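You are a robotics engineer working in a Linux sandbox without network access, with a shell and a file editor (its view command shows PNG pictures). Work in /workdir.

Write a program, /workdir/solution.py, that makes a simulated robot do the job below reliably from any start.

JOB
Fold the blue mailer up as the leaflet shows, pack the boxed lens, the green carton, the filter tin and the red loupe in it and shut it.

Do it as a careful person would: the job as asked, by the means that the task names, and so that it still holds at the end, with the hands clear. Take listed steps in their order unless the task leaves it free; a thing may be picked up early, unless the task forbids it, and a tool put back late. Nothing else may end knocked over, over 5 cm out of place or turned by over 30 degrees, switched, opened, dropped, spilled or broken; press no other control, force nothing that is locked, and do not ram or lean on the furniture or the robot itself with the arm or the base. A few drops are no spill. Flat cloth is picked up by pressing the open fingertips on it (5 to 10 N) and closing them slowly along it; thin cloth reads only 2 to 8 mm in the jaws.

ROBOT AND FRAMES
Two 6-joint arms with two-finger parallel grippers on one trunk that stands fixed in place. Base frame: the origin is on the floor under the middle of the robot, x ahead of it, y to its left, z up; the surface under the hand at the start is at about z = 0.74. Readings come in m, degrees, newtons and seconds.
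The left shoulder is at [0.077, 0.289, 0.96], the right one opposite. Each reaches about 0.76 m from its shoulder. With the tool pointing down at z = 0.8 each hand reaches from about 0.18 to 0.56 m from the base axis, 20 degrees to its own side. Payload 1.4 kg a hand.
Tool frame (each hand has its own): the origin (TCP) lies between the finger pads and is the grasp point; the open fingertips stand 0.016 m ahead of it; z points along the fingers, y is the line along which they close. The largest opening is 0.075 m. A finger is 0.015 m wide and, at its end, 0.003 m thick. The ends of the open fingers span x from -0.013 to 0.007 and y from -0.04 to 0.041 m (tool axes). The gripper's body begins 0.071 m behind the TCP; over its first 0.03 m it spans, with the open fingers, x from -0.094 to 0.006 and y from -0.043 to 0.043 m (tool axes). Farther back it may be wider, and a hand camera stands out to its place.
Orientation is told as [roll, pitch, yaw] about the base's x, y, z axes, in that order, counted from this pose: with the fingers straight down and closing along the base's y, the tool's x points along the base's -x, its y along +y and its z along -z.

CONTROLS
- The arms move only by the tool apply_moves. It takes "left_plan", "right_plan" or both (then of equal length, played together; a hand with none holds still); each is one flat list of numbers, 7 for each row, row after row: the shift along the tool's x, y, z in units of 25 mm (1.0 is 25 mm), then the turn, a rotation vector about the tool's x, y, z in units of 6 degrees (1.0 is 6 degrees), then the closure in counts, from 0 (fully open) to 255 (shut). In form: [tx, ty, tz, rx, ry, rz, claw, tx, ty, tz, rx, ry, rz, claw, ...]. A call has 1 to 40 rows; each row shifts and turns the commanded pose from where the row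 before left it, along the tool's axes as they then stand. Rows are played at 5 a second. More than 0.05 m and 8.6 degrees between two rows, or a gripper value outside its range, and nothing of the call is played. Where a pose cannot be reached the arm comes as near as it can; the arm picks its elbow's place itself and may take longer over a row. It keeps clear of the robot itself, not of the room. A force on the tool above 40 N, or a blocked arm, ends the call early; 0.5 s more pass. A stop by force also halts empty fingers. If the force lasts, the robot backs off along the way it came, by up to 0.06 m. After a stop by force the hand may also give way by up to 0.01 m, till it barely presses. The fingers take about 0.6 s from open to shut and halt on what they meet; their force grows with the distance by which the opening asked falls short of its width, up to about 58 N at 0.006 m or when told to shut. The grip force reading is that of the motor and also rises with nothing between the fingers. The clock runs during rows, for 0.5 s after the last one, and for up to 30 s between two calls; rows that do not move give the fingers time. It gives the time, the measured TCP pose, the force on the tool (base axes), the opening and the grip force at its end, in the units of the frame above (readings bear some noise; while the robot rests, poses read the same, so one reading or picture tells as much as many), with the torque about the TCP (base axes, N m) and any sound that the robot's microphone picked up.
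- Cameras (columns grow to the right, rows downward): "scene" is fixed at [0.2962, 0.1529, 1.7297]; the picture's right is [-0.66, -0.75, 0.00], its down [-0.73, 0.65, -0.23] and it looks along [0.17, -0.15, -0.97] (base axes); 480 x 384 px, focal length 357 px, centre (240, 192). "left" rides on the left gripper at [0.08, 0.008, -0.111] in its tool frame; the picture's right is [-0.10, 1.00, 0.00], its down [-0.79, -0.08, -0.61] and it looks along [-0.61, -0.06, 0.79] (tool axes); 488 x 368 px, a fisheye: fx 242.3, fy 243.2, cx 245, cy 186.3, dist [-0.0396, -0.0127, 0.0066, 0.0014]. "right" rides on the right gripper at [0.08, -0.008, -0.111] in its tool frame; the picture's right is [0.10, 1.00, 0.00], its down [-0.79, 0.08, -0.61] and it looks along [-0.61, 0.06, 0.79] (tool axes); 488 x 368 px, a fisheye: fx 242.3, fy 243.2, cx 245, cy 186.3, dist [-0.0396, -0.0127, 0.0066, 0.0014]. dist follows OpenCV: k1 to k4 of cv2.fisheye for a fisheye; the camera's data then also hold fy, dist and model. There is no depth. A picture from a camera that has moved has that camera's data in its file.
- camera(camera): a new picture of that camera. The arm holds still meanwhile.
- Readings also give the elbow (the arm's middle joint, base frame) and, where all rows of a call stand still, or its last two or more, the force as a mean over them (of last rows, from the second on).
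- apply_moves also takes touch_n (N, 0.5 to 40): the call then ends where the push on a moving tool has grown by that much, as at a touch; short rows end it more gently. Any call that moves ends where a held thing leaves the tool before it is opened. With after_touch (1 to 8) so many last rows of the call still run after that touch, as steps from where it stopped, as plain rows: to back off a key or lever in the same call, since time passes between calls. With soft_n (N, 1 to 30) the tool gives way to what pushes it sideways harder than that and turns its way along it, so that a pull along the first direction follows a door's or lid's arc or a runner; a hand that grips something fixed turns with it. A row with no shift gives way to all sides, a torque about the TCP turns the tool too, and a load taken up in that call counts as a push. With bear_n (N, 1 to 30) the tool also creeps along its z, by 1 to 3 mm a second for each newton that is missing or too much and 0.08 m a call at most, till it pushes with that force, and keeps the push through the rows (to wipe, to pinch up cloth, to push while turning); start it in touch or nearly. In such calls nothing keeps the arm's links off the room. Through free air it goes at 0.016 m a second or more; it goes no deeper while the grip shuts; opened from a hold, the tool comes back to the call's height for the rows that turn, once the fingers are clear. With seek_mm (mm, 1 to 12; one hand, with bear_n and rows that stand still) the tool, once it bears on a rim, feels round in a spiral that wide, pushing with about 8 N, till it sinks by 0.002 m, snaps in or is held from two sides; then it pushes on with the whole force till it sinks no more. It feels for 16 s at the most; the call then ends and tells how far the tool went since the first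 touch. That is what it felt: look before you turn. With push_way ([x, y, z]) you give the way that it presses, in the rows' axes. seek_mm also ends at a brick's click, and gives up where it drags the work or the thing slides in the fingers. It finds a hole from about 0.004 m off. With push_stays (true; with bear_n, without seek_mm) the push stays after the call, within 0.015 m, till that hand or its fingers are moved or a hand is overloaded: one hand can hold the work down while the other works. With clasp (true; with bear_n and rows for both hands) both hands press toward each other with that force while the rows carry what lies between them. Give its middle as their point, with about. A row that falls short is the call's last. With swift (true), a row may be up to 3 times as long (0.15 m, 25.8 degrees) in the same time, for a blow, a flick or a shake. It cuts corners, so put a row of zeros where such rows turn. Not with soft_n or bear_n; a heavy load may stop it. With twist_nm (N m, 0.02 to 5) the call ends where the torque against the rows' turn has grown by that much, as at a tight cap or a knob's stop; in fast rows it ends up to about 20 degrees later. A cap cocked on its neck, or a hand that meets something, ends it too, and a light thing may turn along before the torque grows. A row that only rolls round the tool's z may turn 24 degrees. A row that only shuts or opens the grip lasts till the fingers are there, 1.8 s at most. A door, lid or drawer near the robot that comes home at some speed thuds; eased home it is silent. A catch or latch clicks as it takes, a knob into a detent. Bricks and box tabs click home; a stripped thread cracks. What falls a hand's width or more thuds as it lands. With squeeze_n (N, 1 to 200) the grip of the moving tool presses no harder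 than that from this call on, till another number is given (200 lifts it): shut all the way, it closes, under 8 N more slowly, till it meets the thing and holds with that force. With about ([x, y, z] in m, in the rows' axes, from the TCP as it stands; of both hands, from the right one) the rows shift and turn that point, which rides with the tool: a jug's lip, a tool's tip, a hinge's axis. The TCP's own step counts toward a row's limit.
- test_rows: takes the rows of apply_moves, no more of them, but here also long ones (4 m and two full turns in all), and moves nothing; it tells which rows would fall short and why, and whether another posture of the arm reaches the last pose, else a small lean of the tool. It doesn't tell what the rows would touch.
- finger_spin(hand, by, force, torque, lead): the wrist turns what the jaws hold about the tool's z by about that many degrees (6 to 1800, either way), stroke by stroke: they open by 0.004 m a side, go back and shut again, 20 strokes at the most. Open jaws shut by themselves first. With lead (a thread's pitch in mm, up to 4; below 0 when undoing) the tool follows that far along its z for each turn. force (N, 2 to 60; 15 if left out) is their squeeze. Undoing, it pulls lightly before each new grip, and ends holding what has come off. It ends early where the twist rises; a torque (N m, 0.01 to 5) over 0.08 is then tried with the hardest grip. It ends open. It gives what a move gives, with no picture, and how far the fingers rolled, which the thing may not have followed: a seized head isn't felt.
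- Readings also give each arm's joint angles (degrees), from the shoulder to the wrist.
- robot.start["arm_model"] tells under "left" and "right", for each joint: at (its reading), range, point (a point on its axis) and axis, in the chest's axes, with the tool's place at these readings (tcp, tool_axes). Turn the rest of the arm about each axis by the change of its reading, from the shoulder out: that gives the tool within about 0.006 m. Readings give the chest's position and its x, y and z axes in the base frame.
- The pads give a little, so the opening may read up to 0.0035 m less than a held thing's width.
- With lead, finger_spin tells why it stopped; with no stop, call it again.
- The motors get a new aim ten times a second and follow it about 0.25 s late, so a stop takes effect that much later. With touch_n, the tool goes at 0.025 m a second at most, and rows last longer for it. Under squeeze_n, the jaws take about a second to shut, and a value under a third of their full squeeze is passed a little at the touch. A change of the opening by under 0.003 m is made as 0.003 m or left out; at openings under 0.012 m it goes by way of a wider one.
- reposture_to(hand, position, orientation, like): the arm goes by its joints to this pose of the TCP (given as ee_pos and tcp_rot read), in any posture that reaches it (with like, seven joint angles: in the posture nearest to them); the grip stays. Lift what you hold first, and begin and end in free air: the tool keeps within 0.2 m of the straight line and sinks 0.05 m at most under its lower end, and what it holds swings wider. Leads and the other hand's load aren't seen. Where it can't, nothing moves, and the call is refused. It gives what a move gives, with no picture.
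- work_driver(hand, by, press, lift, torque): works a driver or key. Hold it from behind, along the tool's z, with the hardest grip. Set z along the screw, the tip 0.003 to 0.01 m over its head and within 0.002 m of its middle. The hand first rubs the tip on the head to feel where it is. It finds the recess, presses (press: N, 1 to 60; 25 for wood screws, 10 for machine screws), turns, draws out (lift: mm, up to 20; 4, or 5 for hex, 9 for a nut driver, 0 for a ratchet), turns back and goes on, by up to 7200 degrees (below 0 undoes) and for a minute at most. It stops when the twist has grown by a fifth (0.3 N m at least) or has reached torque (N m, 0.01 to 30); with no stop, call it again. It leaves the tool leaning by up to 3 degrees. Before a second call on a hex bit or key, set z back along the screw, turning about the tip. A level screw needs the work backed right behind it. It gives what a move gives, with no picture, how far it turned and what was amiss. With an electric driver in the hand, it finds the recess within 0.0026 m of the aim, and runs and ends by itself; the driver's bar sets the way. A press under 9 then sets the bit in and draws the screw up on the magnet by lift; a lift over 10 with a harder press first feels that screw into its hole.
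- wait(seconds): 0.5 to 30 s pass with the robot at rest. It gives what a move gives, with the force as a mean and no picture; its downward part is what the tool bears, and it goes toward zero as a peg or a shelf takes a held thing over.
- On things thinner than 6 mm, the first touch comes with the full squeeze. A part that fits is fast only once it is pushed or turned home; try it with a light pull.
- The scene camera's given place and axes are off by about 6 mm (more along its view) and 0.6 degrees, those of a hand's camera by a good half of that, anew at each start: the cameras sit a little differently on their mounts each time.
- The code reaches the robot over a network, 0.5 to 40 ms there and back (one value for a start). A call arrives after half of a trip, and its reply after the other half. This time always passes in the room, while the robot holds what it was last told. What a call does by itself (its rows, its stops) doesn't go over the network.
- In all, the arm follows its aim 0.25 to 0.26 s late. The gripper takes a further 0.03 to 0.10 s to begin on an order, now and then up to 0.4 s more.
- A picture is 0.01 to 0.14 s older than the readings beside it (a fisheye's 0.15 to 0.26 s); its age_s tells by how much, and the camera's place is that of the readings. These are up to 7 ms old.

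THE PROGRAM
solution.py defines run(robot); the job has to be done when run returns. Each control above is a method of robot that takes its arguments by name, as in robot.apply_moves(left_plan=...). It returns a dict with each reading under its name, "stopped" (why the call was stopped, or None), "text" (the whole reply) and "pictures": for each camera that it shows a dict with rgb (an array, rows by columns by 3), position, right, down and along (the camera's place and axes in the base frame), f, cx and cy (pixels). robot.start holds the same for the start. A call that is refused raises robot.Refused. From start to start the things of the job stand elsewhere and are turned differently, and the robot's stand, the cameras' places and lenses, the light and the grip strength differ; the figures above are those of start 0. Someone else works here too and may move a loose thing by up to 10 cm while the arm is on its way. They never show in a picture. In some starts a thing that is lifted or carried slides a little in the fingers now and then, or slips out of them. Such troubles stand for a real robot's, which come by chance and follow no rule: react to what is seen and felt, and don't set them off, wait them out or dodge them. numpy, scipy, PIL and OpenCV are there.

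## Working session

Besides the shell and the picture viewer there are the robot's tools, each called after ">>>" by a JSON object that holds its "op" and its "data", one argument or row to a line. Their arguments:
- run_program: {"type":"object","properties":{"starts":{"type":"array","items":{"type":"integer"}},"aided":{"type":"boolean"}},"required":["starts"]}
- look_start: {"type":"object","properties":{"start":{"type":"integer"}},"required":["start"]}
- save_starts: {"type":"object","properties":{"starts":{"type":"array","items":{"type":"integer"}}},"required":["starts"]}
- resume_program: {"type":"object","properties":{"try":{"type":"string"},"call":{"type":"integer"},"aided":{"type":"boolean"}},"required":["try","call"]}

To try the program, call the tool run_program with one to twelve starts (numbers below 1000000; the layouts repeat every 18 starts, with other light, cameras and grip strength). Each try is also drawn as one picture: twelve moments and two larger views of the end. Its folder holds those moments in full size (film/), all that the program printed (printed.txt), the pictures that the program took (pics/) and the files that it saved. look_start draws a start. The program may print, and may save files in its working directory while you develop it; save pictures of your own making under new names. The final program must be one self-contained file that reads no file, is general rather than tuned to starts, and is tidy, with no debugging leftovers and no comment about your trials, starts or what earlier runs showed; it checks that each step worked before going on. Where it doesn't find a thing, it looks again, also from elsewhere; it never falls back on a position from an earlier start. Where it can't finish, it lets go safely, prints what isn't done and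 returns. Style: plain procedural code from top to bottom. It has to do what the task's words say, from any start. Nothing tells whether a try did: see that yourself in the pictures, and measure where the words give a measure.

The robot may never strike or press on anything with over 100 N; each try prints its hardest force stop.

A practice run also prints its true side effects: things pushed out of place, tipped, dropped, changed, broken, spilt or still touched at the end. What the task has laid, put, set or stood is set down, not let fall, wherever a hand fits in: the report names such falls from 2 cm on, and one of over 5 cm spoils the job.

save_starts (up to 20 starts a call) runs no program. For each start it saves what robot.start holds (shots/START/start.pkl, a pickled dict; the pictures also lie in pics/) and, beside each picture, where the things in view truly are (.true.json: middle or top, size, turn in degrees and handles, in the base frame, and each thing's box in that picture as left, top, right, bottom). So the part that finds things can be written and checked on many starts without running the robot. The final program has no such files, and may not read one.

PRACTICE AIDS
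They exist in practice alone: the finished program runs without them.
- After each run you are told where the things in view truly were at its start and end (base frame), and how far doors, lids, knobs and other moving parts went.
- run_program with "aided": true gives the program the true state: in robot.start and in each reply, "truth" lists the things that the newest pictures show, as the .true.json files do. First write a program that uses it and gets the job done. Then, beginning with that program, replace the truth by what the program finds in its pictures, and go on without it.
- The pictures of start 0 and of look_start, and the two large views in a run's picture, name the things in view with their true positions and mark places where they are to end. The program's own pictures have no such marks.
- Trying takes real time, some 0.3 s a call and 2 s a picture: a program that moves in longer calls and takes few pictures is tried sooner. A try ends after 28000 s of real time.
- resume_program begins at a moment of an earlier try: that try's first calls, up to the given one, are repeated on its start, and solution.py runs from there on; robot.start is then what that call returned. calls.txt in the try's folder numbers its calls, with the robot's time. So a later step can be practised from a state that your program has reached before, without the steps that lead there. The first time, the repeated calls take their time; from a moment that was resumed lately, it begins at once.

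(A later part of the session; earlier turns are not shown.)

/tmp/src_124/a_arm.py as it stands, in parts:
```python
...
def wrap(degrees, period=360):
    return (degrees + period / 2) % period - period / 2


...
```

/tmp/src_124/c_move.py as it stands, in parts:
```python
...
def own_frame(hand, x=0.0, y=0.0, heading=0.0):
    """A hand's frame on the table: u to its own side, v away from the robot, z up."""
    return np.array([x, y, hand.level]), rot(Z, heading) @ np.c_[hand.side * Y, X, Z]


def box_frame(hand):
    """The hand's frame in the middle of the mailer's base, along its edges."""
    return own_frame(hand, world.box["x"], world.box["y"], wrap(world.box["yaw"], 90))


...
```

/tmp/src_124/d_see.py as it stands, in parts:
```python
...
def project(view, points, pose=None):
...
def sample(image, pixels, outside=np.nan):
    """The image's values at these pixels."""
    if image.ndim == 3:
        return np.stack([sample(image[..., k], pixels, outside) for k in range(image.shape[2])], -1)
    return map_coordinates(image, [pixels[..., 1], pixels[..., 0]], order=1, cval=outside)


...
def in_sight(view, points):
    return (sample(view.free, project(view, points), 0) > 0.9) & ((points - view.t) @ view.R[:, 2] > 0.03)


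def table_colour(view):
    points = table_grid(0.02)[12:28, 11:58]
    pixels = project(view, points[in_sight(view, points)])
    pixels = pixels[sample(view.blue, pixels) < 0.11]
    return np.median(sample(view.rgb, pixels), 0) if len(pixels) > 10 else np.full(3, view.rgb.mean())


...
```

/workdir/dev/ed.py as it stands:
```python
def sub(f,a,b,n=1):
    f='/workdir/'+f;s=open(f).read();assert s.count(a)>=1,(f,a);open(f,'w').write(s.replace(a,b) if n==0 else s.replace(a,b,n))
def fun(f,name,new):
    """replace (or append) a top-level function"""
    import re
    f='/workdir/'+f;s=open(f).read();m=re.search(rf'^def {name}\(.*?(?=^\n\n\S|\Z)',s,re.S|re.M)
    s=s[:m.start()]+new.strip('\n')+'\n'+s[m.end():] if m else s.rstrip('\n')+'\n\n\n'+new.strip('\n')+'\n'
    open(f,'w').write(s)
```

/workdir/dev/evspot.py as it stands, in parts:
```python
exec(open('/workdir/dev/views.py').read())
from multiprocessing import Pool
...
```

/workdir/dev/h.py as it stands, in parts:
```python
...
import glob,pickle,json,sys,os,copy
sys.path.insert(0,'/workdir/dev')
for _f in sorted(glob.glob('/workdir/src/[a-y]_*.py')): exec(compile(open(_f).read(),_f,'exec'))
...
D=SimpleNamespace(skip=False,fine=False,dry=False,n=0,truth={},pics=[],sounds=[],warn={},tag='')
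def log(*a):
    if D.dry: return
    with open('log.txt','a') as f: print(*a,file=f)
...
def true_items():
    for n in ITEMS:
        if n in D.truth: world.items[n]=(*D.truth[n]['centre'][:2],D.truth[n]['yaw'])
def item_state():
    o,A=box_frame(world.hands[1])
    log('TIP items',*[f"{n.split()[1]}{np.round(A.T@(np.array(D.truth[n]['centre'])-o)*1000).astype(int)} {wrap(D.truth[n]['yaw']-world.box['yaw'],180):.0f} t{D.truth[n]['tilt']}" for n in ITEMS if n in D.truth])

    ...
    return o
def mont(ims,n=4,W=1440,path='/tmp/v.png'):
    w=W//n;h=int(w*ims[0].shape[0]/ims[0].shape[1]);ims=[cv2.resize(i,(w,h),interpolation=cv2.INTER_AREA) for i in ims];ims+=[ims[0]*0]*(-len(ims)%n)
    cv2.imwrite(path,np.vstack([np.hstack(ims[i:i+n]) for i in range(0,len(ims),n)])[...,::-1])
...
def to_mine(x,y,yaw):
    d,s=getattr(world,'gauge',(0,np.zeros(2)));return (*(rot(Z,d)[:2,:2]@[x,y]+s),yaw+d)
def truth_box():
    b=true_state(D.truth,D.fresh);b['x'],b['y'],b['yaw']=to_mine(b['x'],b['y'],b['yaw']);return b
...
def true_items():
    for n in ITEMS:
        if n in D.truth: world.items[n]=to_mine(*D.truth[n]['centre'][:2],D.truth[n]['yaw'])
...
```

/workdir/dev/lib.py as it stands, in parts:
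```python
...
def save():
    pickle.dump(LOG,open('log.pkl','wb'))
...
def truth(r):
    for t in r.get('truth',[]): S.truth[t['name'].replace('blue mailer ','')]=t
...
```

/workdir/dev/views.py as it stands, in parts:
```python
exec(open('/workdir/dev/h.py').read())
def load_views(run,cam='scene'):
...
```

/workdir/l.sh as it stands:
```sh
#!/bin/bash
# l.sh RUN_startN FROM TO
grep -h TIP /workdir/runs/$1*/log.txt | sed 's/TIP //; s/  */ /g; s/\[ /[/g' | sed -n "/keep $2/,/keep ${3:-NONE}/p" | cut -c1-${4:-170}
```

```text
truly, at the start (base frame, m): blue mailer middle [0.346, -0.045, 0.741], turned -90.0 degrees; boxed lens middle [0.488, 0.225, 0.753], turned 117.0 degrees; blue mailer inside top [0.35, -0.045, 0.743], turned -90.0 degrees; green carton middle [0.392, 0.282, 0.751], turned 154.0 degrees; filter tin middle [0.4, -0.363, 0.75], turned -111.0 degrees; red loupe middle [0.481, -0.302, 0.754], turned 150.0 degrees; blue mailer left front ear middle [0.26, 0.071, 0.741], turned to -0.0 degrees (shut 90.0, open 0.0); blue mailer left outer wall middle [0.347, 0.077, 0.741], turned to -0.0 degrees (shut 90.0, open 0.0); blue mailer left wall top middle [0.347, 0.11, 0.741], turned to 0.0 degrees (shut 90.0, open 0.0); blue mailer front wall middle [0.258, -0.045, 0.741], turned to 0.0 degrees (shut 90.0, open 0.0); blue mailer right outer wall middle [0.346, -0.168, 0.741], turned to -0.0 degrees (shut 90.0, open 0.0); blue mailer right front ear middle [0.259, -0.161, 0.741], turned to -0.0 degrees (shut 90.0, open 0.0); blue mailer right wall top middle [0.345, -0.2, 0.741], turned to 0.0 degrees (shut 90.0, open 0.0); blue mailer left inner wall middle [0.347, 0.141, 0.741], turned to 0.0 degrees (shut 90.0, open 0.0); blue mailer right inner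 wall middle [0.345, -0.232, 0.741], turned to 0.0 degrees (shut 90.0, open 0.0); blue mailer right back ear middle [0.432, -0.162, 0.741], turned to 0.0 degrees (shut 90.0, open 0.0)
truly, at the end (base frame, m): blue mailer middle [0.409, 0.013, 0.741], turned -89.0 degrees; green carton middle [0.434, -0.015, 0.754], turned -180.0 degrees; blue mailer left wall top middle [0.407, 0.104, 0.8], turned to 89.3 degrees (shut 90.0, open 0.0); blue mailer right wall top middle [0.411, -0.077, 0.799], turned to 90.9 degrees (shut 90.0, open 0.0); blue mailer left outer wall middle [0.407, 0.107, 0.771], turned to 89.5 degrees (shut 90.0, open 0.0); blue mailer left inner wall middle [0.408, 0.1, 0.771], turned to 90.0 degrees (shut 90.0, open 0.0); blue mailer right outer wall middle [0.411, -0.08, 0.771], turned to 89.5 degrees (shut 90.0, open 0.0); blue mailer right lid wing middle [0.411, -0.064, 0.776], turned to 103.2 degrees (shut 90.0, open 0.0); blue mailer front wall middle [0.35, 0.012, 0.77], turned to 89.4 degrees (shut 90.0, open 0.0); blue mailer lid middle [0.41, 0.013, 0.797], turned to 91.1 degrees (shut 90.0, open 0.0); blue mailer tuck flap middle [0.356, 0.012, 0.769], turned to 96.1 degrees (shut 90.0, open 0.0); blue mailer back wall middle [0.468, 0.015, 0.771], turned to 91.3 degrees (shut 90.0, open 0.0)
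truly, parts that move: blue mailer left front ear turns from 90 (shut) to 0 (open) degrees: -0 at the start, -76.4 to 170.9 on the way, 89.5 at the end; blue mailer left outer wall turns from 90 (shut) to 0 (open) degrees: -0 at the start, -0 to 90.6 on the way, 89.5 at the end; blue mailer left wall top turns from 90 (shut) to 0 (open) degrees: 0 at the start, 0 to 99.3 on the way, 89.3 at the end; blue mailer front wall turns from 90 (shut) to 0 (open) degrees: 0 at the start, 0 to 161.2 on the way, 89.4 at the end; blue mailer right outer wall turns from 90 (shut) to 0 (open) degrees: -0 at the start, -0 to 91.1 on the way, 89.5 at the end; blue mailer right front ear turns from 90 (shut) to 0 (open) degrees: -0 at the start, -76.4 to 170.8 on the way, 89.5 at the end; blue mailer right wall top turns from 90 (shut) to 0 (open) degrees: 0 at the start, -0.2 to 98.7 on the way, 90.9 at the end; blue mailer left inner wall turns from 90 (shut) to 0 (open) degrees: 0 at the start, 0 to 110.5 on the way, 90 at the end

start 62: the program ran to its end; ended at 357 s after 211 calls; force stops 0; side effects: none; picture: runs/126_start62/film.png
truly, at the start (base frame, m): blue mailer middle [0.371, -0.049, 0.741], turned -78.0 degrees; boxed lens middle [0.436, 0.169, 0.753], turned 118.0 degrees; blue mailer inside top [0.375, -0.048, 0.743], turned -78.0 degrees; green carton middle [0.441, 0.258, 0.751], turned -96.0 degrees; filter tin middle [0.585, -0.509, 0.75], turned 54.0 degrees; red loupe middle [0.358, -0.454, 0.754], turned 132.0 degrees; blue mailer left outer wall middle [0.346, 0.071, 0.741], turned to -0.0 degrees (shut 90.0, open 0.0); blue mailer left wall top middle [0.34, 0.103, 0.741], turned to 0.0 degrees (shut 90.0, open 0.0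); blue mailer right front ear middle [0.309, -0.18, 0.741], turned to -0.0 degrees (shut 90.0, open 0.0); blue mailer left inner wall middle [0.333, 0.134, 0.741], turned to 0.0 degrees (shut 90.0, open 0.0); blue mailer left front ear middle [0.263, 0.047, 0.741], turned to -0.0 degrees (shut 90.0, open 0.0); blue mailer right wall top middle [0.402, -0.201, 0.741], turned to 0.0 degrees (shut 90.0, open 0.0); blue mailer right outer wall middle [0.396, -0.169, 0.741], turned to -0.0 degrees (shut 90.0, open 0.0); blue mailer right inner wall middle [0.409, -0.232, 0.741], turned to 0.0 degrees (shut 90.0, open 0.0); blue mailer left back ear middle [0.433, 0.082, 0.741], turned to 0.0 degrees (shut 90.0, open 0.0); blue mailer front wall middle [0.285, -0.067, 0.741], turned to 0.0 degrees (shut 90.0, open 0.0)
truly, at the end (base frame, m): blue mailer middle [0.371, -0.049, 0.742], turned -78.0 degrees; boxed lens middle [0.436, 0.169, 0.753], turned 118.0 degrees; blue mailer inside top [0.375, -0.048, 0.743], turned -78.0 degrees; green carton middle [0.441, 0.258, 0.751], turned -96.0 degrees; filter tin middle [0.585, -0.509, 0.75], turned 54.0 degrees; red loupe middle [0.358, -0.454, 0.754], turned 132.0 degrees; blue mailer right inner wall middle [0.408, -0.232, 0.742], turned to -0.0 degrees (shut 90.0, open 0.0); blue mailer right front ear middle [0.309, -0.18, 0.742], turned to 0.0 degrees (shut 90.0, open 0.0); blue mailer right wall top middle [0.402, -0.201, 0.741], turned to 0.0 degrees (shut 90.0, open 0.0); blue mailer right outer wall middle [0.395, -0.169, 0.741], turned to -0.0 degrees (shut 90.0, open 0.0); blue mailer left inner wall middle [0.333, 0.134, 0.742], turned to 0.0 degrees (shut 90.0, open 0.0); blue mailer left wall top middle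 [0.34, 0.103, 0.742], turned to -0.0 degrees (shut 90.0, open 0.0); blue mailer right back ear middle [0.479, -0.145, 0.742], turned to 0.0 degrees (shut 90.0, open 0.0); blue mailer front wall middle [0.285, -0.067, 0.742], turned to 0.0 degrees (shut 90.0, open 0.0); blue mailer left outer wall middle [0.346, 0.071, 0.742], turned to 0.0 degrees (shut 90.0, open 0.0); blue mailer left back ear middle [0.432, 0.082, 0.742], turned to 0.0 degrees (shut 90.0, open 0.0)
truly, parts that move: blue mailer left outer wall turns from 90 (shut) to 0 (open) degrees: -0 at the start, -0 to -0 on the way, 0 at the end; blue mailer left wall top turns from 90 (shut) to 0 (open) degrees: 0 at the start, 0 to 0 on the way, -0 at the end; blue mailer right front ear turns from 90 (shut) to 0 (open) degrees: -0 at the start, -0 to -0 on the way, 0 at the end; blue mailer left inner wall turns from 90 (shut) to 0 (open) degrees: 0 at the start, 0 to 0 on the way, 0 at the end; blue mailer left front ear turns from 90 (shut) to 0 (open) degrees: -0 at the start, -0 to -0 on the way, 0 at the end; blue mailer right wall top turns from 90 (shut) to 0 (open) degrees: 0 at the start, 0 to 0 on the way, 0 at the end; blue mailer right outer wall turns from 90 (shut) to 0 (open) degrees: -0 at the start, -0 to -0 on the way, -0 at the end; blue mailer right inner wall turns from 90 (shut) to 0 (open) degrees: 0 at the start, 0 to 0 on the way, -0 at the end
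Trying to find the red loupe: the red loupe is not to be seen.
Trying to find the red loupe: the red loupe is not to be seen.

start 63: the program ran to its end; ended at 1602 s after 753 calls; force stops 0; side effects: none; picture: runs/126_start63/film.png
truly, at the start (base frame, m): blue mailer middle [0.343, 0.021, 0.741], turned -84.0 degrees; boxed lens middle [0.386, 0.372, 0.753], turned -152.0 degrees; blue mailer inside top [0.347, 0.021, 0.743], turned -84.0 degrees; green carton middle [0.425, 0.247, 0.751], turned -14.0 degrees; filter tin middle [0.482, -0.371, 0.75], turned 25.0 degrees; red loupe middle [0.402, -0.314, 0.754], turned -134.0 degrees; blue mailer right outer wall middle [0.356, -0.101, 0.741], turned to -0.0 degrees (shut 90.0, open 0.0); blue mailer right front ear middle [0.269, -0.103, 0.741], turned to -0.0 degrees (shut 90.0, open 0.0); blue mailer right wall top middle [0.359, -0.133, 0.741], turned to 0.0 degrees (shut 90.0, open 0.0); blue mailer left outer wall middle [0.33, 0.143, 0.741], turned to -0.0 degrees (shut 90.0, open 0.0); blue mailer right inner wall middle [0.362, -0.165, 0.741], turned to 0.0 degrees (shut 90.0, open 0.0); blue mailer left wall top middle [0.327, 0.175, 0.741], turned to 0.0 degrees (shut 90.0, open 0.0); blue mailer left front ear middle [0.245, 0.127, 0.741], turned to -0.0 degrees (shut 90.0, open 0.0); blue mailer left inner wall middle [0.323, 0.207, 0.741], turned to 0.0 degrees (shut 90.0, open 0.0); blue mailer right back ear middle [0.441, -0.085, 0.741], turned to 0.0 degrees (shut 90.0, open 0.0); blue mailer front wall middle [0.256, 0.012, 0.741], turned to 0.0 degrees (shut 90.0, open 0.0)
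truly, at the end (base frame, m): blue mailer middle [0.406, 0.011, 0.741], turned -89.0 degrees; green carton middle [0.432, -0.016, 0.754], turned -1.0 degrees; filter tin middle [0.383, 0.039, 0.753], turned 28.0 degrees; red loupe middle [0.38, -0.018, 0.757], turned 57.0 degrees; blue mailer left wall top middle [0.405, 0.101, 0.8], turned to 88.5 degrees (shut 90.0, open 0.0); blue mailer right wall top middle [0.408, -0.08, 0.8], turned to 90.3 degrees (shut 90.0, open 0.0); blue mailer left outer wall middle [0.405, 0.104, 0.771], turned to 89.5 degrees (shut 90.0, open 0.0); blue mailer right front ear middle [0.374, -0.08, 0.769], turned to 89.5 degrees (shut 90.0, open 0.0); blue mailer left inner wall middle [0.405, 0.097, 0.771], turned to 90.8 degrees (shut 90.0, open 0.0); blue mailer right outer wall middle [0.408, -0.083, 0.771], turned to 89.5 degrees (shut 90.0, open 0.0); blue mailer left lid wing middle [0.405, 0.089, 0.776], turned to 100.8 degrees (shut 90.0, open 0.0); blue mailer right inner wall middle [0.407, -0.076, 0.771], turned to 89.0 degrees (shut 90.0, open 0.0); blue mailer right lid wing middle [0.407, -0.067, 0.776], turned to 103.2 degrees (shut 90.0, open 0.0); blue mailer front wall middle [0.347, 0.01, 0.77], turned to 89.4 degrees (shut 90.0, open 0.0); blue mailer lid middle [0.406, 0.011, 0.797], turned to 91.1 degrees (shut 90.0, open 0.0); blue mailer tuck flap middle [0.354, 0.01, 0.77], turned to 98.7 degrees (shut 90.0, open 0.0)
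truly, parts that move: blue mailer right outer wall turns from 90 (shut) to 0 (open) degrees: -0 at the start, -0 to 90.6 on the way, 89.5 at the end; blue mailer right front ear turns from 90 (shut) to 0 (open) degrees: -0 at the start, -78.9 to 170.8 on the way, 89.5 at the end; blue mailer right wall top turns from 90 (shut) to 0 (open) degrees: 0 at the start, -0.1 to 98.7 on the way, 90.3 at the end; blue mailer left outer wall turns from 90 (shut) to 0 (open) degrees: -0 at the start, -0 to 90.6 on the way, 89.5 at the end; blue mailer right inner wall turns from 90 (shut) to 0 (open) degrees: 0 at the start, 0 to 107.5 on the way, 89 at the end; blue mailer left wall top turns from 90 (shut) to 0 (open) degrees: 0 at the start, 0 to 99 on the way, 88.5 at the end; blue mailer left front ear turns from 90 (shut) to 0 (open) degrees: -0 at the start, -78.9 to 170.2 on the way, 89.5 at the end; blue mailer left inner wall turns from 90 (shut) to 0 (open) degrees: 0 at the start, 0 to 110.4 on the way, 90.8 at the end
Trying to fold the front wall: the front wall leans too far out.

start 64: the program ran to its end; ended at 1641 s after 748 calls; force stops 1, the hardest at 60 N; side effects: none; picture: runs/126_start64/film.png
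truly, at the start (base frame, m): blue mailer middle [0.377, -0.048, 0.741], turned -102.0 degrees; boxed lens middle [0.492, 0.329, 0.753], turned -46.0 degrees; blue mailer inside top [0.381, -0.049, 0.743], turned -102.0 degrees; green carton middle [0.586, 0.184, 0.751], turned 20.0 degrees; filter tin middle [0.408, -0.352, 0.75], turned -168.0 degrees; red loupe middle [0.522, -0.463, 0.754], turned -145.0 degrees; blue mailer left front ear middle [0.316, 0.084, 0.741], turned to -0.0 degrees (shut 90.0, open 0.0); blue mailer left outer wall middle [0.402, 0.072, 0.741], turned to -0.0 degrees (shut 90.0, open 0.0); blue mailer left wall top middle [0.409, 0.104, 0.741], turned to 0.0 degrees (shut 90.0, open 0.0); blue mailer left inner wall middle [0.415, 0.135, 0.741], turned to 0.0 degrees (shut 90.0, open 0.0); blue mailer front wall middle [0.291, -0.03, 0.741], turned to -0.0 degrees (shut 90.0, open 0.0); blue mailer right front ear middle [0.269, -0.144, 0.741], turned to -0.0 degrees (shut 90.0, open 0.0); blue mailer right outer wall middle [0.352, -0.168, 0.741], turned to -0.0 degrees (shut 90.0, open 0.0); blue mailer right wall top middle [0.346, -0.199, 0.741], turned to 0.0 degrees (shut 90.0, open 0.0); blue mailer right inner wall middle [0.339, -0.231, 0.741], turned to 0.0 degrees (shut 90.0, open 0.0); blue mailer left back ear middle [0.486, 0.048, 0.741], turned to 0.0 degrees (shut 90.0, open 0.0)
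truly, at the end (base frame, m): blue mailer middle [0.418, 0.015, 0.741], turned -90.0 degrees; green carton middle [0.446, -0.01, 0.754], turned -2.0 degrees; blue mailer left wall top middle [0.418, 0.105, 0.8], turned to 88.8 degrees (shut 90.0, open 0.0); blue mailer left outer wall middle [0.418, 0.108, 0.771], turned to 89.5 degrees (shut 90.0, open 0.0); blue mailer right wall top middle [0.417, -0.075, 0.799], turned to 91.2 degrees (shut 90.0, open 0.0); blue mailer left inner wall middle [0.418, 0.101, 0.771], turned to 90.5 degrees (shut 90.0, open 0.0); blue mailer right outer wall middle [0.417, -0.079, 0.771], turned to 89.5 degrees (shut 90.0, open 0.0); blue mailer right lid wing middle [0.417, -0.062, 0.776], turned to 103.1 degrees (shut 90.0, open 0.0); blue mailer front wall middle [0.358, 0.015, 0.77], turned to 89.4 degrees (shut 90.0, open 0.0); blue mailer tuck flap middle [0.365, 0.015, 0.769], turned to 96.1 degrees (shut 90.0, open 0.0); blue mailer lid middle [0.418, 0.015, 0.797], turned to 91.2 degrees (shut 90.0, open 0.0); blue mailer back wall middle [0.476, 0.014, 0.771], turned to 91.3 degrees (shut 90.0, open 0.0)
truly, parts that move: blue mailer left front ear turns from 90 (shut) to 0 (open) degrees: -0 at the start, -75.8 to 170.2 on the way, 89.6 at the end; blue mailer left outer wall turns from 90 (shut) to 0 (open) degrees: -0 at the start, -0 to 90.6 on the way, 89.5 at the end; blue mailer left wall top turns from 90 (shut) to 0 (open) degrees: 0 at the start, -0.1 to 99.4 on the way, 88.8 at the end; blue mailer left inner wall turns from 90 (shut) to 0 (open) degrees: 0 at the start, 0 to 110.2 on the way, 90.5 at the end; blue mailer front wall turns from 90 (shut) to 0 (open) degrees: -0 at the start, -0.1 to 161.2 on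 the way, 89.4 at the end; blue mailer right front ear turns from 90 (shut) to 0 (open) degrees: -0 at the start, -75.8 to 171.3 on the way, 89.5 at the end; blue mailer right outer wall turns from 90 (shut) to 0 (open) degrees: -0 at the start, -0.5 to 90.8 on the way, 89.5 at the end; blue mailer right wall top turns from 90 (shut) to 0 (open) degrees: 0 at the start, -0.2 to 98.7 on the way, 91.2 at the end
Trying to lock the left side: the left arm was stopped: stopped in row 2 (left hand): the force on the tool passed its limit at 60 N (the readings are from after the stop); the commanded pose is now the measured one.

start 66: the program ran to its end; ended at 1729 s after 787 calls; force stops 1, the hardest at 55 N; side effects: none; picture: runs/126_start66/film.png
truly, at the start (base frame, m): blue mailer middle [0.416, -0.07, 0.741], turned 75.0 degrees; boxed lens middle [0.382, 0.319, 0.753], turned 64.0 degrees; blue mailer inside top [0.412, -0.069, 0.743], turned 75.0 degrees; green carton middle [0.492, 0.244, 0.751], turned -17.0 degrees; filter tin middle [0.239, -0.294, 0.75], turned -136.0 degrees; red loupe middle [0.409, -0.34, 0.754], turned 98.0 degrees; blue mailer right lid wing middle [0.273, 0.076, 0.741], turned to 0.0 degrees (shut 90.0, open 0.0); blue mailer right back ear middle [0.362, 0.065, 0.741], turned to 0.0 degrees (shut 90.0, open 0.0); blue mailer left back ear middle [0.302, -0.159, 0.741], turned to 0.0 degrees (shut 90.0, open 0.0); blue mailer right wall top middle [0.456, 0.08, 0.741], turned to 0.0 degrees (shut 90.0, open 0.0); blue mailer right outer wall middle [0.448, 0.049, 0.741], turned to -0.0 degrees (shut 90.0, open 0.0); blue mailer right inner wall middle [0.464, 0.111, 0.741], turned to 0.0 degrees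 (shut 90.0, open 0.0); blue mailer lid middle [0.248, -0.024, 0.741], turned to -0.0 degrees (shut 90.0, open 0.0); blue mailer left lid wing middle [0.22, -0.124, 0.741], turned to 0.0 degrees (shut 90.0, open 0.0); blue mailer back wall middle [0.331, -0.047, 0.741], turned to -0.0 degrees (shut 90.0, open 0.0); blue mailer left outer wall middle [0.385, -0.188, 0.741], turned to -0.0 degrees (shut 90.0, open 0.0)
truly, at the end (base frame, m): blue mailer middle [0.404, 0.007, 0.741], turned -93.0 degrees; green carton middle [0.428, -0.02, 0.754], turned -6.0 degrees; blue mailer left wall top middle [0.408, 0.097, 0.8], turned to 89.3 degrees (shut 90.0, open 0.0); blue mailer left outer wall middle [0.408, 0.101, 0.771], turned to 89.5 degrees (shut 90.0, open 0.0); blue mailer right wall top middle [0.4, -0.083, 0.8], turned to 89.1 degrees (shut 90.0, open 0.0); blue mailer left inner wall middle [0.408, 0.093, 0.771], turned to 90.0 degrees (shut 90.0, open 0.0); blue mailer right outer wall middle [0.399, -0.086, 0.771], turned to 89.5 degrees (shut 90.0, open 0.0); blue mailer right inner wall middle [0.4, -0.079, 0.771], turned to 90.1 degrees (shut 90.0, open 0.0); blue mailer right lid wing middle [0.4, -0.07, 0.776], turned to 103.1 degrees (shut 90.0, open 0.0); blue mailer front wall middle [0.345, 0.01, 0.77], turned to 89.3 degrees (shut 90.0, open 0.0); blue mailer tuck flap middle [0.351, 0.01, 0.769], turned to 95.3 degrees (shut 90.0, open 0.0); blue mailer lid middle [0.404, 0.007, 0.797], turned to 91.1 degrees (shut 90.0, open 0.0); blue mailer back wall middle [0.462, 0.004, 0.771], turned to 91.3 degrees (shut 90.0, open 0.0)
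truly, parts that move: blue mailer right lid wing turns from 90 (shut) to 0 (open) degrees: 0 at the start, -0.6 to 172 on the way, 103.1 at the end; blue mailer right back ear turns from 90 (shut) to 0 (open) degrees: 0 at the start, 0 to 172 on the way, 89.5 at the end; blue mailer left back ear turns from 90 (shut) to 0 (open) degrees: 0 at the start, -0.1 to 172 on the way, 89.5 at the end; blue mailer right wall top turns from 90 (shut) to 0 (open) degrees: 0 at the start, 0 to 98.5 on the way, 89.1 at the end; blue mailer right outer wall turns from 90 (shut) to 0 (open) degrees: -0 at the start, -0 to 91 on the way, 89.5 at the end; blue mailer right inner wall turns from 90 (shut) to 0 (open) degrees: 0 at the start, 0 to 108.1 on the way, 90.1 at the end; blue mailer lid turns from 90 (shut) to 0 (open) degrees: -0 at the start, -1.7 to 91.2 on the way, 91.1 at the end; blue mailer left lid wing turns from 90 (shut) to 0 (open) degrees: 0 at the start, -1.2 to 172 on the way, 102.1 at the end
Trying to lock the left side: the left arm was stopped: stopped in row 2 (left hand): the force on the tool passed its limit at 55 N (the readings are from after the stop); the commanded pose is now the measured one.

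start 68: the program ran to its end; ended at 1592 s after 736 calls; force stops 0; side effects: none; picture: runs/126_start68/film.png
truly, at the start (base frame, m): blue mailer middle [0.432, -0.122, 0.741], turned 0.0 degrees; boxed lens middle [0.39, 0.236, 0.753], turned -85.0 degrees; blue mailer inside top [0.432, -0.118, 0.743], turned 0.0 degrees; green carton middle [0.289, 0.302, 0.751], turned -104.0 degrees; filter tin middle [0.35, -0.301, 0.75], turned 94.0 degrees; red loupe middle [0.323, -0.437, 0.754], turned 65.0 degrees; blue mailer left lid wing middle [0.328, 0.054, 0.741], turned to 0.0 degrees (shut 90.0, open 0.0); blue mailer lid middle [0.432, 0.053, 0.741], turned to -0.0 degrees (shut 90.0, open 0.0); blue mailer tuck flap middle [0.431, 0.135, 0.741], turned to -0.0 degrees (shut 90.0, open 0.0); blue mailer left back ear middle [0.316, -0.035, 0.741], turned to 0.0 degrees (shut 90.0, open 0.0); blue mailer left front ear middle [0.316, -0.209, 0.741], turned to -0.0 degrees (shut 90.0, open 0.0); blue mailer back wall middle [0.432, -0.034, 0.741], turned to -0.0 degrees (shut 90.0, open 0.0); blue mailer left outer wall middle [0.31, -0.122, 0.741], turned to -0.0 degrees (shut 90.0, open 0.0); blue mailer left wall top middle [0.277, -0.122, 0.741], turned to -0.0 degrees (shut 90.0, open 0.0); blue mailer front wall middle [0.432, -0.209, 0.741], turned to 0.0 degrees (shut 90.0, open 0.0); blue mailer left inner wall middle [0.245, -0.122, 0.741], turned to -0.0 degrees (shut 90.0, open 0.0)
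truly, at the end (base frame, m): green carton middle [0.433, -0.032, 0.754], turned 177.0 degrees; filter tin middle [0.382, 0.021, 0.753], turned -36.0 degrees; red loupe middle [0.382, -0.037, 0.757], turned 164.0 degrees; blue mailer left wall top middle [0.409, 0.082, 0.8], turned to 90.2 degrees (shut 90.0, open 0.0); blue mailer right wall top middle [0.404, -0.098, 0.8], turned to 89.0 degrees (shut 90.0, open 0.0); blue mailer right outer wall middle [0.404, -0.102, 0.771], turned to 89.5 degrees (shut 90.0, open 0.0); blue mailer left outer wall middle [0.409, 0.085, 0.771], turned to 89.5 degrees (shut 90.0, open 0.0); blue mailer right inner wall middle [0.404, -0.094, 0.771], turned to 90.3 degrees (shut 90.0, open 0.0); blue mailer left inner wall middle [0.409, 0.078, 0.771], turned to 89.1 degrees (shut 90.0, open 0.0); blue mailer right lid wing middle [0.404, -0.085, 0.776], turned to 103.2 degrees (shut 90.0, open 0.0); blue mailer left lid wing middle [0.409, 0.069, 0.776], turned to 103.3 degrees (shut 90.0, open 0.0); blue mailer front wall middle [0.347, -0.006, 0.77], turned to 89.4 degrees (shut 90.0, open 0.0); blue mailer lid middle [0.407, -0.008, 0.797], turned to 91.2 degrees (shut 90.0, open 0.0); blue mailer tuck flap middle [0.353, -0.007, 0.769], turned to 95.7 degrees (shut 90.0, open 0.0); blue mailer back wall middle [0.465, -0.01, 0.771], turned to 91.3 degrees (shut 90.0, open 0.0)
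truly, parts that move: blue mailer left lid wing turns from 90 (shut) to 0 (open) degrees: 0 at the start, -0.8 to 172 on the way, 103.3 at the end; blue mailer lid turns from 90 (shut) to 0 (open) degrees: -0 at the start, -0 to 91.2 on the way, 91.2 at the end; blue mailer tuck flap turns from 90 (shut) to 0 (open) degrees: -0 at the start, -0 to 172 on the way, 95.7 at the end; blue mailer left back ear turns from 90 (shut) to 0 (open) degrees: 0 at the start, 0 to 172 on the way, 91.8 at the end; blue mailer left front ear turns from 90 (shut) to 0 (open) degrees: -0 at the start, -78.2 to 170.5 on the way, 89.5 at the end; blue mailer back wall turns from 90 (shut) to 0 (open) degrees: -0 at the start, -0 to 131.2 on the way, 91.3 at the end; blue mailer left outer wall turns from 90 (shut) to 0 (open) degrees: -0 at the start, -0 to 90.6 on the way, 89.5 at the end; blue mailer left wall top turns from 90 (shut) to 0 (open) degrees: -0 at the start, -0.3 to 98.8 on the way, 90.2 at the end
Trying to clear the boxed lens away: the left arm was stopped: stopped in row 11 (left hand): the held thing left the tool; the commanded pose is now the measured one.
Trying to pack the filter tin: the right arm was stopped: stopped in row 15 (right hand): the held thing left the tool; the commanded pose is now the measured one.
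```

```bash
cd /workdir; for s in 1907 57 58; do echo "== $s"; ./l.sh 126_start$s PackLoupe | grep -vE "astride|seen|retry" | cut -c1-130 | grep -vE " off .*F \[[0-9-]+ [0-9-]+ [2-9]\]" | head -19; done
```

```text
== 1907
== keep PackLoupe call 702 
items lens[24 40 16] 88 t0 carton[-27 34 14] 88 t0 tin[23 -12 13] 19 t0 loupe[-34 -13 17] 58 t0
722 r pressed [3 -15 58] F [1 -1 10] g70 o1 lid=91 tuck=96
727 r off [0 -18 60] F [0 -1 0] g70 o1 
728 r off [1 -22 64] F [0 0 -1] g70 o1 
729 r off [2 -23 108] F [0 0 1] g70 o1 
lid 34 [9135, 10122, 9150, 9430, 9824, 10148, 10279] 
lid 34 [8330, 9429, 8573, 8848, 9251, 9563, 9671] 
757 r pressed [4 -19 58] F [2 -1 14] g70 o1 
762 r off [3 -20 61] F [0 0 0] g70 o1 
763 r off [1 -22 65] F [0 0 -1] g70 o1 
764 r off [1 -24 108] F [-1 -1 -1] g70 o1 
lid 34 [9096, 10115, 9117, 9387, 9739, 10044, 10159] 
lid 34 [8796, 9883, 8904, 9139, 9556, 9896, 10031] 
792 r pressed [4 -20 58] F [2 -1 14] g70 o1 
798 r off [2 -24 62] F [0 1 -2] g70 o1 
799 r off [2 -23 108] F [0 0 -2] g70 o1 
lid 34 [9042, 10210, 9131, 9323, 9699, 10016, 10139] 
lid 34 [8485, 9435, 8570, 8866, 9266, 9594, 9695] 
== 57
== keep PackLoupe call 768 
items lens[32 27 14] -88 t0 carton[-20 28 12] -89 t0 tin[31 -29 11] -63 t0 loupe[-28 -23 15] 26 t0
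784 r pressed [5 -14 58] F [2 -1 14] g70 o1 lid=91 tuck=94
789 r off [3 -16 60] F [1 1 1] g70 o1 
790 r off [2 -23 63] F [0 0 -2] g70 o1 
791 r off [4 -25 108] F [0 0 -1] g70 o1 lid=70 tuck=102
lid 73 [7978, 8281, 9556, 9971, 9735, 9518, 9446] wingR=102
lid 73 [8316, 8695, 9989, 10392, 10165, 9942, 9866] 
resync right 1
805 r pressed [4 -30 57] F [2 -2 16] g70 o1 lid=91 tuck=94
808 r off [5 -29 58] F [3 -2 11] g70 o0 tuck=95
811 r off [3 -28 62] F [0 -2 0] g70 o0 tuck=94
812 r off [2 -24 107] F [1 0 0] g70 o0 lid=73 tuck=101
lid 76 [8361, 8503, 9625, 10077, 10137, 9920, 9842] 
lid 73 [8533, 8827, 10136, 10542, 10510, 10259, 10181] 
825 r pressed [5 -31 57] F [3 -2 16] g70 o1 lid=91 tuck=94
828 r off [5 -30 58] F [3 -2 10] g70 o0 tuck=96
831 r off [4 -29 62] F [0 -1 0] g70 o1 tuck=94
832 r off [2 -26 110] F [1 0 -1] g70 o1 lid=71 tuck=102
== 58
== keep PackLoupe call 686 
items lens[38 29 14] -88 t0 carton[-14 29 12] 90 t0 tin[37 -29 11] 6 t0 loupe[-20 -22 15] -33 t0
704 r pressed [4 -15 58] F [0 -1 10] g70 o1 lid=91 tuck=93
710 r off [3 -20 62] F [0 0 -1] g70 o1 
711 r off [3 -24 108] F [0 0 0] g70 o1 lid=71 tuck=102
lid 73 [8063, 8099, 9340, 9794, 9561, 9341, 9258] 
lid 73 [7925, 8123, 9287, 9740, 9531, 9301, 9226] 
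724 r pressed [4 -30 57] F [2 -1 16] g70 o2 lid=91 tuck=92
727 r off [4 -29 59] F [1 0 11] g70 o1 tuck=91
730 r off [2 -26 64] F [0 0 -1] g70 o1 
731 r off [1 -27 107] F [0 0 0] g70 o1 
lid 91 [7938, 7108, 7944, 8357, 8737, 9048, 9169] 
== keep ShutLid call 735 
items lens[37 28 14] -87 t0 carton[-15 28 12] -89 t0 tin[35 -26 11] 8 t0 loupe[-22 -22 15] -32 t0
```

```bash
cd /workdir; for s in 55 64 66; do echo "== $s"; grep -B7 -m1 "ODD.*force" runs/126_start$s/log.txt | cut -c5-170;  done; grep -A8 "ODD.*force" runs/126_start55/log.txt | cut -c5-330 | tail -8; grep -h "cameras" runs/126_*/log.txt | head -3
```

```text
== 55
540 r palm [94 31 25] F [-1  0  0] g29 o8 back=86 lid=4 topR=75 innerR=83 X=384 Y=-1 yaw=-90
ODD 541 stopped in row 10 (right hand): the held thing left the tool; the commanded pose is now the measured one
543 r (23, 6) [90 31 25] F [-1 -1  0] g8 o5 topR=69 innerR=111
ODD 544 stopped in row 9 (right hand): the held thing left the tool; the commanded pose is now the measured one
546 r (18, 9) [90 34 24] F [ 0 -1  4] g8 o5 
547 r (12, 9, 4) [91 34 24] F [ 2 -3 12] g8 o5 
548 r (12, 9, 7) [90 35 25] F [ 1 -5 17] g8 o5 
ODD 549 stopped in row 2 (right hand): the force on the tool passed its limit at 54 N (the readings are from after the stop); the commanded pose is now the measured o
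== 64
588 l (67, 24) [68 12 25] F [ 0 -3  0] g29 o12 innerL=51 yaw=-91
589 l palm [96 25 24] F [-1 -2  1] g29 o15 Y=10
590 l (23, 6) [97 26 24] F [ 3 -3  3] g16 o14 topL=78 innerL=90
ODD 591 stopped in row 10 (left hand): the held thing left the tool; the commanded pose is now the measured one
593 l (18, 9) [94 30 22] F [ 3 -3  4] g9 o9 fearL=90 bearL=90 topL=70 innerL=110
594 l (12, 9, 4) [95 31 22] F [ 3 -8 14] g9 o8 X=402
595 l (12, 9, 7) [95 32 22] F [ 4 -9 18] g9 o9 
ODD 596 stopped in row 2 (left hand): the force on the tool passed its limit at 60 N (the readings are from after the stop); the commanded pose is now the measured on
== 66
623 l (62, 28) [61 -5 26] F [ 0 -2  1] g34 o12 innerL=45
624 l (67, 24) [67 12 26] F [ 1 -3  0] g29 o12 innerL=50 Y=2
625 l palm [95 26 25] F [-1 -2  1] g29 o14 
626 l (23, 6) [96 26 25] F [ 3 -2  2] g18 o12 fearL=92 topL=84 innerL=81
627 l (18, 9) [96 30 24] F [ 5 -6  9] g18 o12 fearL=90 bearL=90 topL=81 innerL=85
628 l (12, 9, 4) [96 31 24] F [ 4 -9 15] g15 o11 topL=74 innerL=95
629 l (12, 9, 7) [95 30 23] F [  4 -11  18] g13 o11 topL=70 innerL=103
ODD 630 stopped in row 2 (left hand): the force on the tool passed its limit at 55 N (the readings are from after the stop); the commanded pose is now the measured on
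retry LockRightSide call 549: the right arm was stopped: stopped in row 2 (right hand): the force on the tool passed its limit at 54 N (the readings are from after the stop); the commanded pose is now the measured one | send:106 < send:85 < glide:124 < squeeze:346 < lock_side:356 < close_side:381 < in_the_middle:38 l:[72. 63
seen 0.49 n0 x+1.8 y-0.6 yaw+1.0 front+7(83) back+12(76)
seen 0.00 n0 x+4.7 y-26.3 yaw+1.6 front+7(83) back+12(76)
pinch 2.2
567 l carried [ 23 -44  26] F [-1  0  1] g2 o1 front=91 back=60 lid=6 tuck=75 bearR=87 outerR=52 topR=46 innerR=64 X=388 Y=-7 yaw=-92
resync left 5
seen 0.72 n0 x+0.5 y-0.1 yaw-0.0 front+5(85) back+19(60)
pinch 0.0
TIP cameras ['scene', 'left'] 0.97 [ 0.28 -0.92  1.91]
TIP cameras ['left', 'scene'] 0.37 [-0.25 -0.81  1.55]
TIP cameras ['scene', 'left'] 1.0 [ 0.34 -0.01  1.77]
```

```bash
cd /workdir; cat > /tmp/p.py <<'E'
import sys;sys.path.insert(0,'/workdir/dev')
from ed import *
sub('dev/h.py','''    o,A=box_frame(world.hands[1])
    log('TIP items',''','''    b=truth_box();o,A=own_frame(world.hands[1],b['x'],b['y'],wrap(b['yaw'],90))
    log('TIP items',''')
sub('dev/h.py',"A.T@(np.array(D.truth[n]['centre'])-o)","A.T@(np.r_[to_mine(*D.truth[n]['centre'][:2],0)[:2],D.truth[n]['centre'][2]]-o)")
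E
python3 /tmp/p.py; cat > /tmp/s.py <<'E'
exec(open('/workdir/dev/views.py').read())
from PIL import Image
for s in(1907,57,58,59,60,61,63,64,66,68):
    W=load_views(f'126_start{s}',['scene','left','right'])
    v=[v for v in W if v.tag=='PackLoupe' and v.cam=='scene'][-1];b=v.truth
    print(s,[np.round((np.subtract(p[:2],(b['x'],b['y']))@rot(Z,b['yaw'])[:2,:2])*[-1e3,1e3]).astype(int).tolist() for p in v.true_items.values()],end=' ')
    E=np.array([[(w.prior['x']-w.truth['x'])*1e3,(w.prior['y']-w.truth['y'])*1e3] for w in W if w.tag[:4]=='Pack' and w.truth]);print('box err',np.median(E,0).round(1))
    if s==1907: im=[v.raw for v in W if v.tag=='ShutLid' and v.cam=='right'][0]
    if s==57: im2=[v.raw for v in W if v.tag=='ShutLid' and v.cam=='right'][0]
Image.fromarray(np.hstack([im,im2])).resize((1464,552)).save('/tmp/v.png')
E
cd /tmp; python3 s.py; grep -h "seen" /workdir/runs/126_start55/log.txt | cut -c5-70 | head -20
```

```text
1907 [[28, 32], [-24, 26], [26, -20], [-31, -20]] box err [ 2.5 -0.8]
57 [[24, 29], [-28, 28], [24, -27], [-35, -23]] box err [ 1.4 -2. ]
58 [[25, 27], [-27, 26], [24, -31], [-32, -24]] box err [-0.1 -2.5]
59 [[28, 23], [-25, 29], [29, -25], [-29, -19]] box err [-0.3 -0.4]
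60 [[27, 28], [-24, 23], [29, -23], [-30, -27]] box err [-0.1  0.9]
61 [[24, 27], [-29, 23], [27, -26], [-30, -24]] box err [-0.9 -2. ]
63 [[26, 26], [-27, 26], [28, -26], [-29, -29]] box err [-0.3 -0.8]
64 [[28, 29], [-25, 29], [28, -21], [-31, -20]] box err [-0.3 -0.6]
66 [[28, 27], [-26, 25], [29, -26], [-29, -28]] box err [0. 1.]
68 [[29, 28], [-23, 29], [28, -22], [-30, -22]] box err [ 3.  -0.4]
seen 1.00 n0 x-1.0 y-1.0 yaw-0.1
seen 0.99 n0 x-1.2 y-0.5 yaw-0.2
seen 1.00 n0 x-1.1 y-0.7 yaw-0.2
seen 1.00 n0 x-0.9 y-0.6 yaw-0.1
seen 1.00 n0 x-0.7 y+0.1 yaw-0.0
seen 1.00 n0 x-1.2 y-0.5 yaw-0.1
seen 0.98 n0 x-1.6 y-0.1 yaw-0.2
seen 0.97 n0 x-1.0 y-0.3 yaw-0.2
seen 0.95 n0 x-0.8 y+0.3 yaw-0.3
seen 0.96 n0 x-1.1 y-0.1 yaw-0.2
seen 0.88 n0 x-0.9 y-0.4 yaw-0.1
seen 0.80 n0 x-0.8 y-0.8 yaw-0.0
seen 0.86 n0 x-0.8 y-0.6 yaw+0.1 front+5(85)
seen 0.84 n0 x-1.6 y-1.2 yaw+0.1 front+5(85)
seen 0.79 n0 x-1.5 y-0.8 yaw-0.1 front+5(85)
seen 0.49 n0 x+1.8 y-0.6 yaw+1.0 front+7(83) back+12(76)
seen 0.00 n0 x+4.7 y-26.3 yaw+1.6 front+7(83) back+12(76)
seen 0.72 n0 x+0.5 y-0.1 yaw-0.0 front+5(85) back+19(60)
seen 0.94 n0 x-1.8 y-0.7 yaw-0.3 front+5(85)
seen 0.42 n0 x+3.8 y-0.5 yaw+1.6 front+7(83) back+23(65)
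```

View /tmp/v.png

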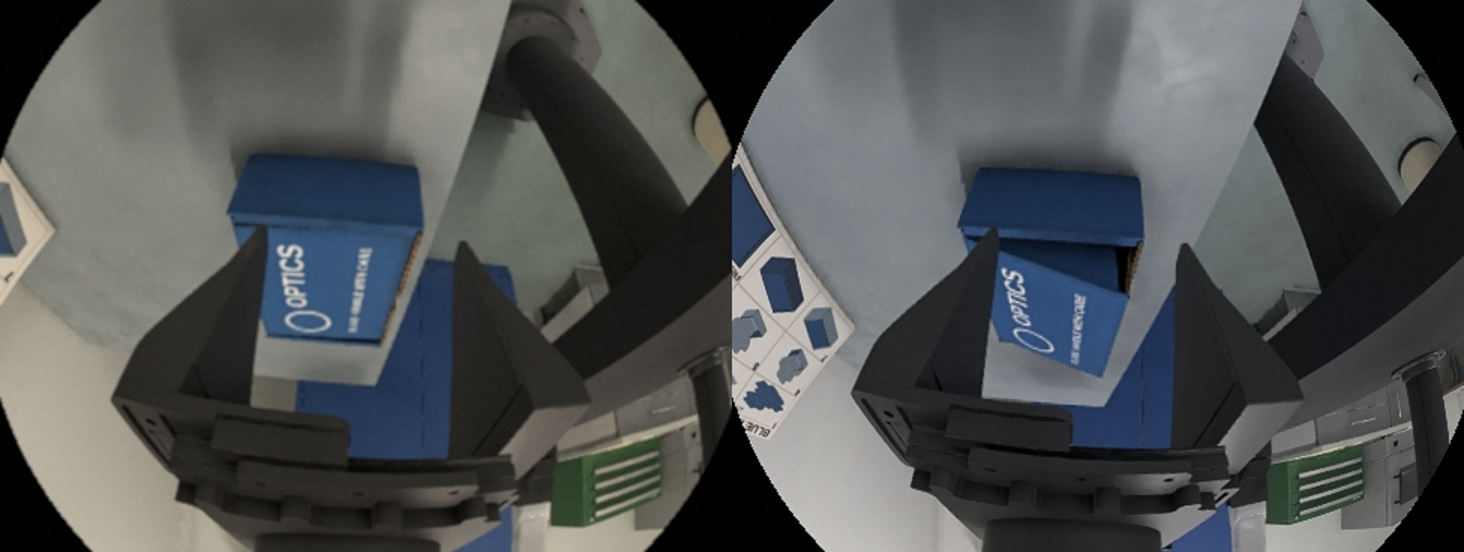

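```bash
cd /workdir; ./l.sh 126_start57 PackLoupe | grep -E "off \[.* 1[01][0-9]\]|^lid|pressed" | cut -c1-90 | tail -9; ./l.sh 126_start60 PackTin PackLoupe | cut -c1-150; grep -E "loupe" runs/126_start62/log.txt | cut -c5-110 | head -12; cat > /tmp/s.py <<'E'
exec(open('/workdir/dev/views.py').read())
from PIL import Image
W=[v for v in load_views('126_start62',['scene','left','right']) if v.tag=='FindLoupe']
ims=[]
for v in W[:10]:
    p=np.array([*v.true_items['red loupe'][:2],TABLE+.02]);c=project(v,p)
    if (v.cam=='scene' or in_sight(v,p[None])[0]) : print(v.n,v.cam,c.round(),sample(v.rgb,c[None]).round(),table_colour(v).round());ims.append(cv2.resize(v.raw,(488,368)))
Image.fromarray(np.hstack(ims[:3])).save('/tmp/v.png')
E
cd /tmp; python3 s.py
```

```text
lid 73 [8398, 8573, 9808, 10287, 10102, 9900, 9827] 
lid 73 [8520, 8889, 10175, 10611, 10408, 10183, 10103] 
845 r pressed [5 -31 57] F [2 -2 15] g70 o1 lid=91 tuck=94
852 r off [2 -26 108] F [0 -1 0] g70 o1 lid=71 tuck=102
lid 73 [8358, 8606, 9827, 10301, 10115, 9920, 9842] 
lid 73 [8351, 8682, 10004, 10398, 10191, 9964, 9882] 
865 r pressed [7 -32 57] F [2 -2 16] g70 o1 lid=91 tuck=94
872 r off [3 -26 108] F [0 0 0] g70 o1 
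lid 91 [7932, 7024, 8108, 8628, 8966, 9245, 9334] 
== keep PackTin call 689 
items lens[16 40 16] 87 t0 carton[-34 32 14] 90 t0 tin[20 -11 13] 11 t0 loupe[-373 -83 14] 16 t0
red loupe 47.658 right -80 23.42
found close red loupe 0.95 [0.327 -0.354 0. ] err 0 0 0
693 r grip [365 -84 5] F [0 1 0] g36 o0 
694 r lifted [356 -84 56] F [0 0 0] g36 o0 
696 r set [32 -23 17] F [1 -1 5] g36 o1 
698 r out [32 -27 103] F [0 1 -1] g44 o1 
seen 0.83 n0 x+0.2 y+1.1 yaw-0.8
== keep PackLoupe call 700 
found (38, 38, 28) red loupe 0.11 [ 0.599 -0.53   0.   ] err 242 -72 0
found (38, 38, 28) red loupe 0.07 [ 0.597 -0.525  0.   ] err 239 -67 0
found (38, 38, 28) red loupe 0.07 [ 0.596 -0.525  0.   ] err 239 -67 0
found (38, 38, 28) red loupe 0.07 [ 0.596 -0.521  0.   ] err 239 -63 0
found (38, 38, 28) red loupe 0.40 [ 0.356 -0.458  0.   ] err -1 -0 0
found (38, 38, 28) red loupe 0.01 [ 0.694 -0.118  0.   ] err 336 340 0
found (38, 38, 28) red loupe 0.00 [ 0.244 -0.25   0.   ] err -114 207 0
found (38, 38, 28) red loupe 0.01 [0.657 0.278 0.   ] err 300 736 0
found (38, 38, 28) red loupe 0.00 [0.249 0.15  0.   ] err -109 608 0
found (38, 38, 28) red loupe 0.01 [0.656 0.52  0.   ] err 298 977 0
found (38, 38, 28) red loupe 0.01 [0.392 0.527 0.   ] err 34 984 0
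retry FindLoupe call 179: the red loupe is not to be seen | demand:31 < demand:10 < find_item:64 l:[442. -
158 scene [343. 252.] [[41. 41. 43.]] [119. 127. 134.]
166 right [191. 166.] [[ 62.  66. 102.]] [102. 106. 111.]
170 right [ 28. 159.] [[92. 52. 66.]] [ 93.  98. 101.]
```

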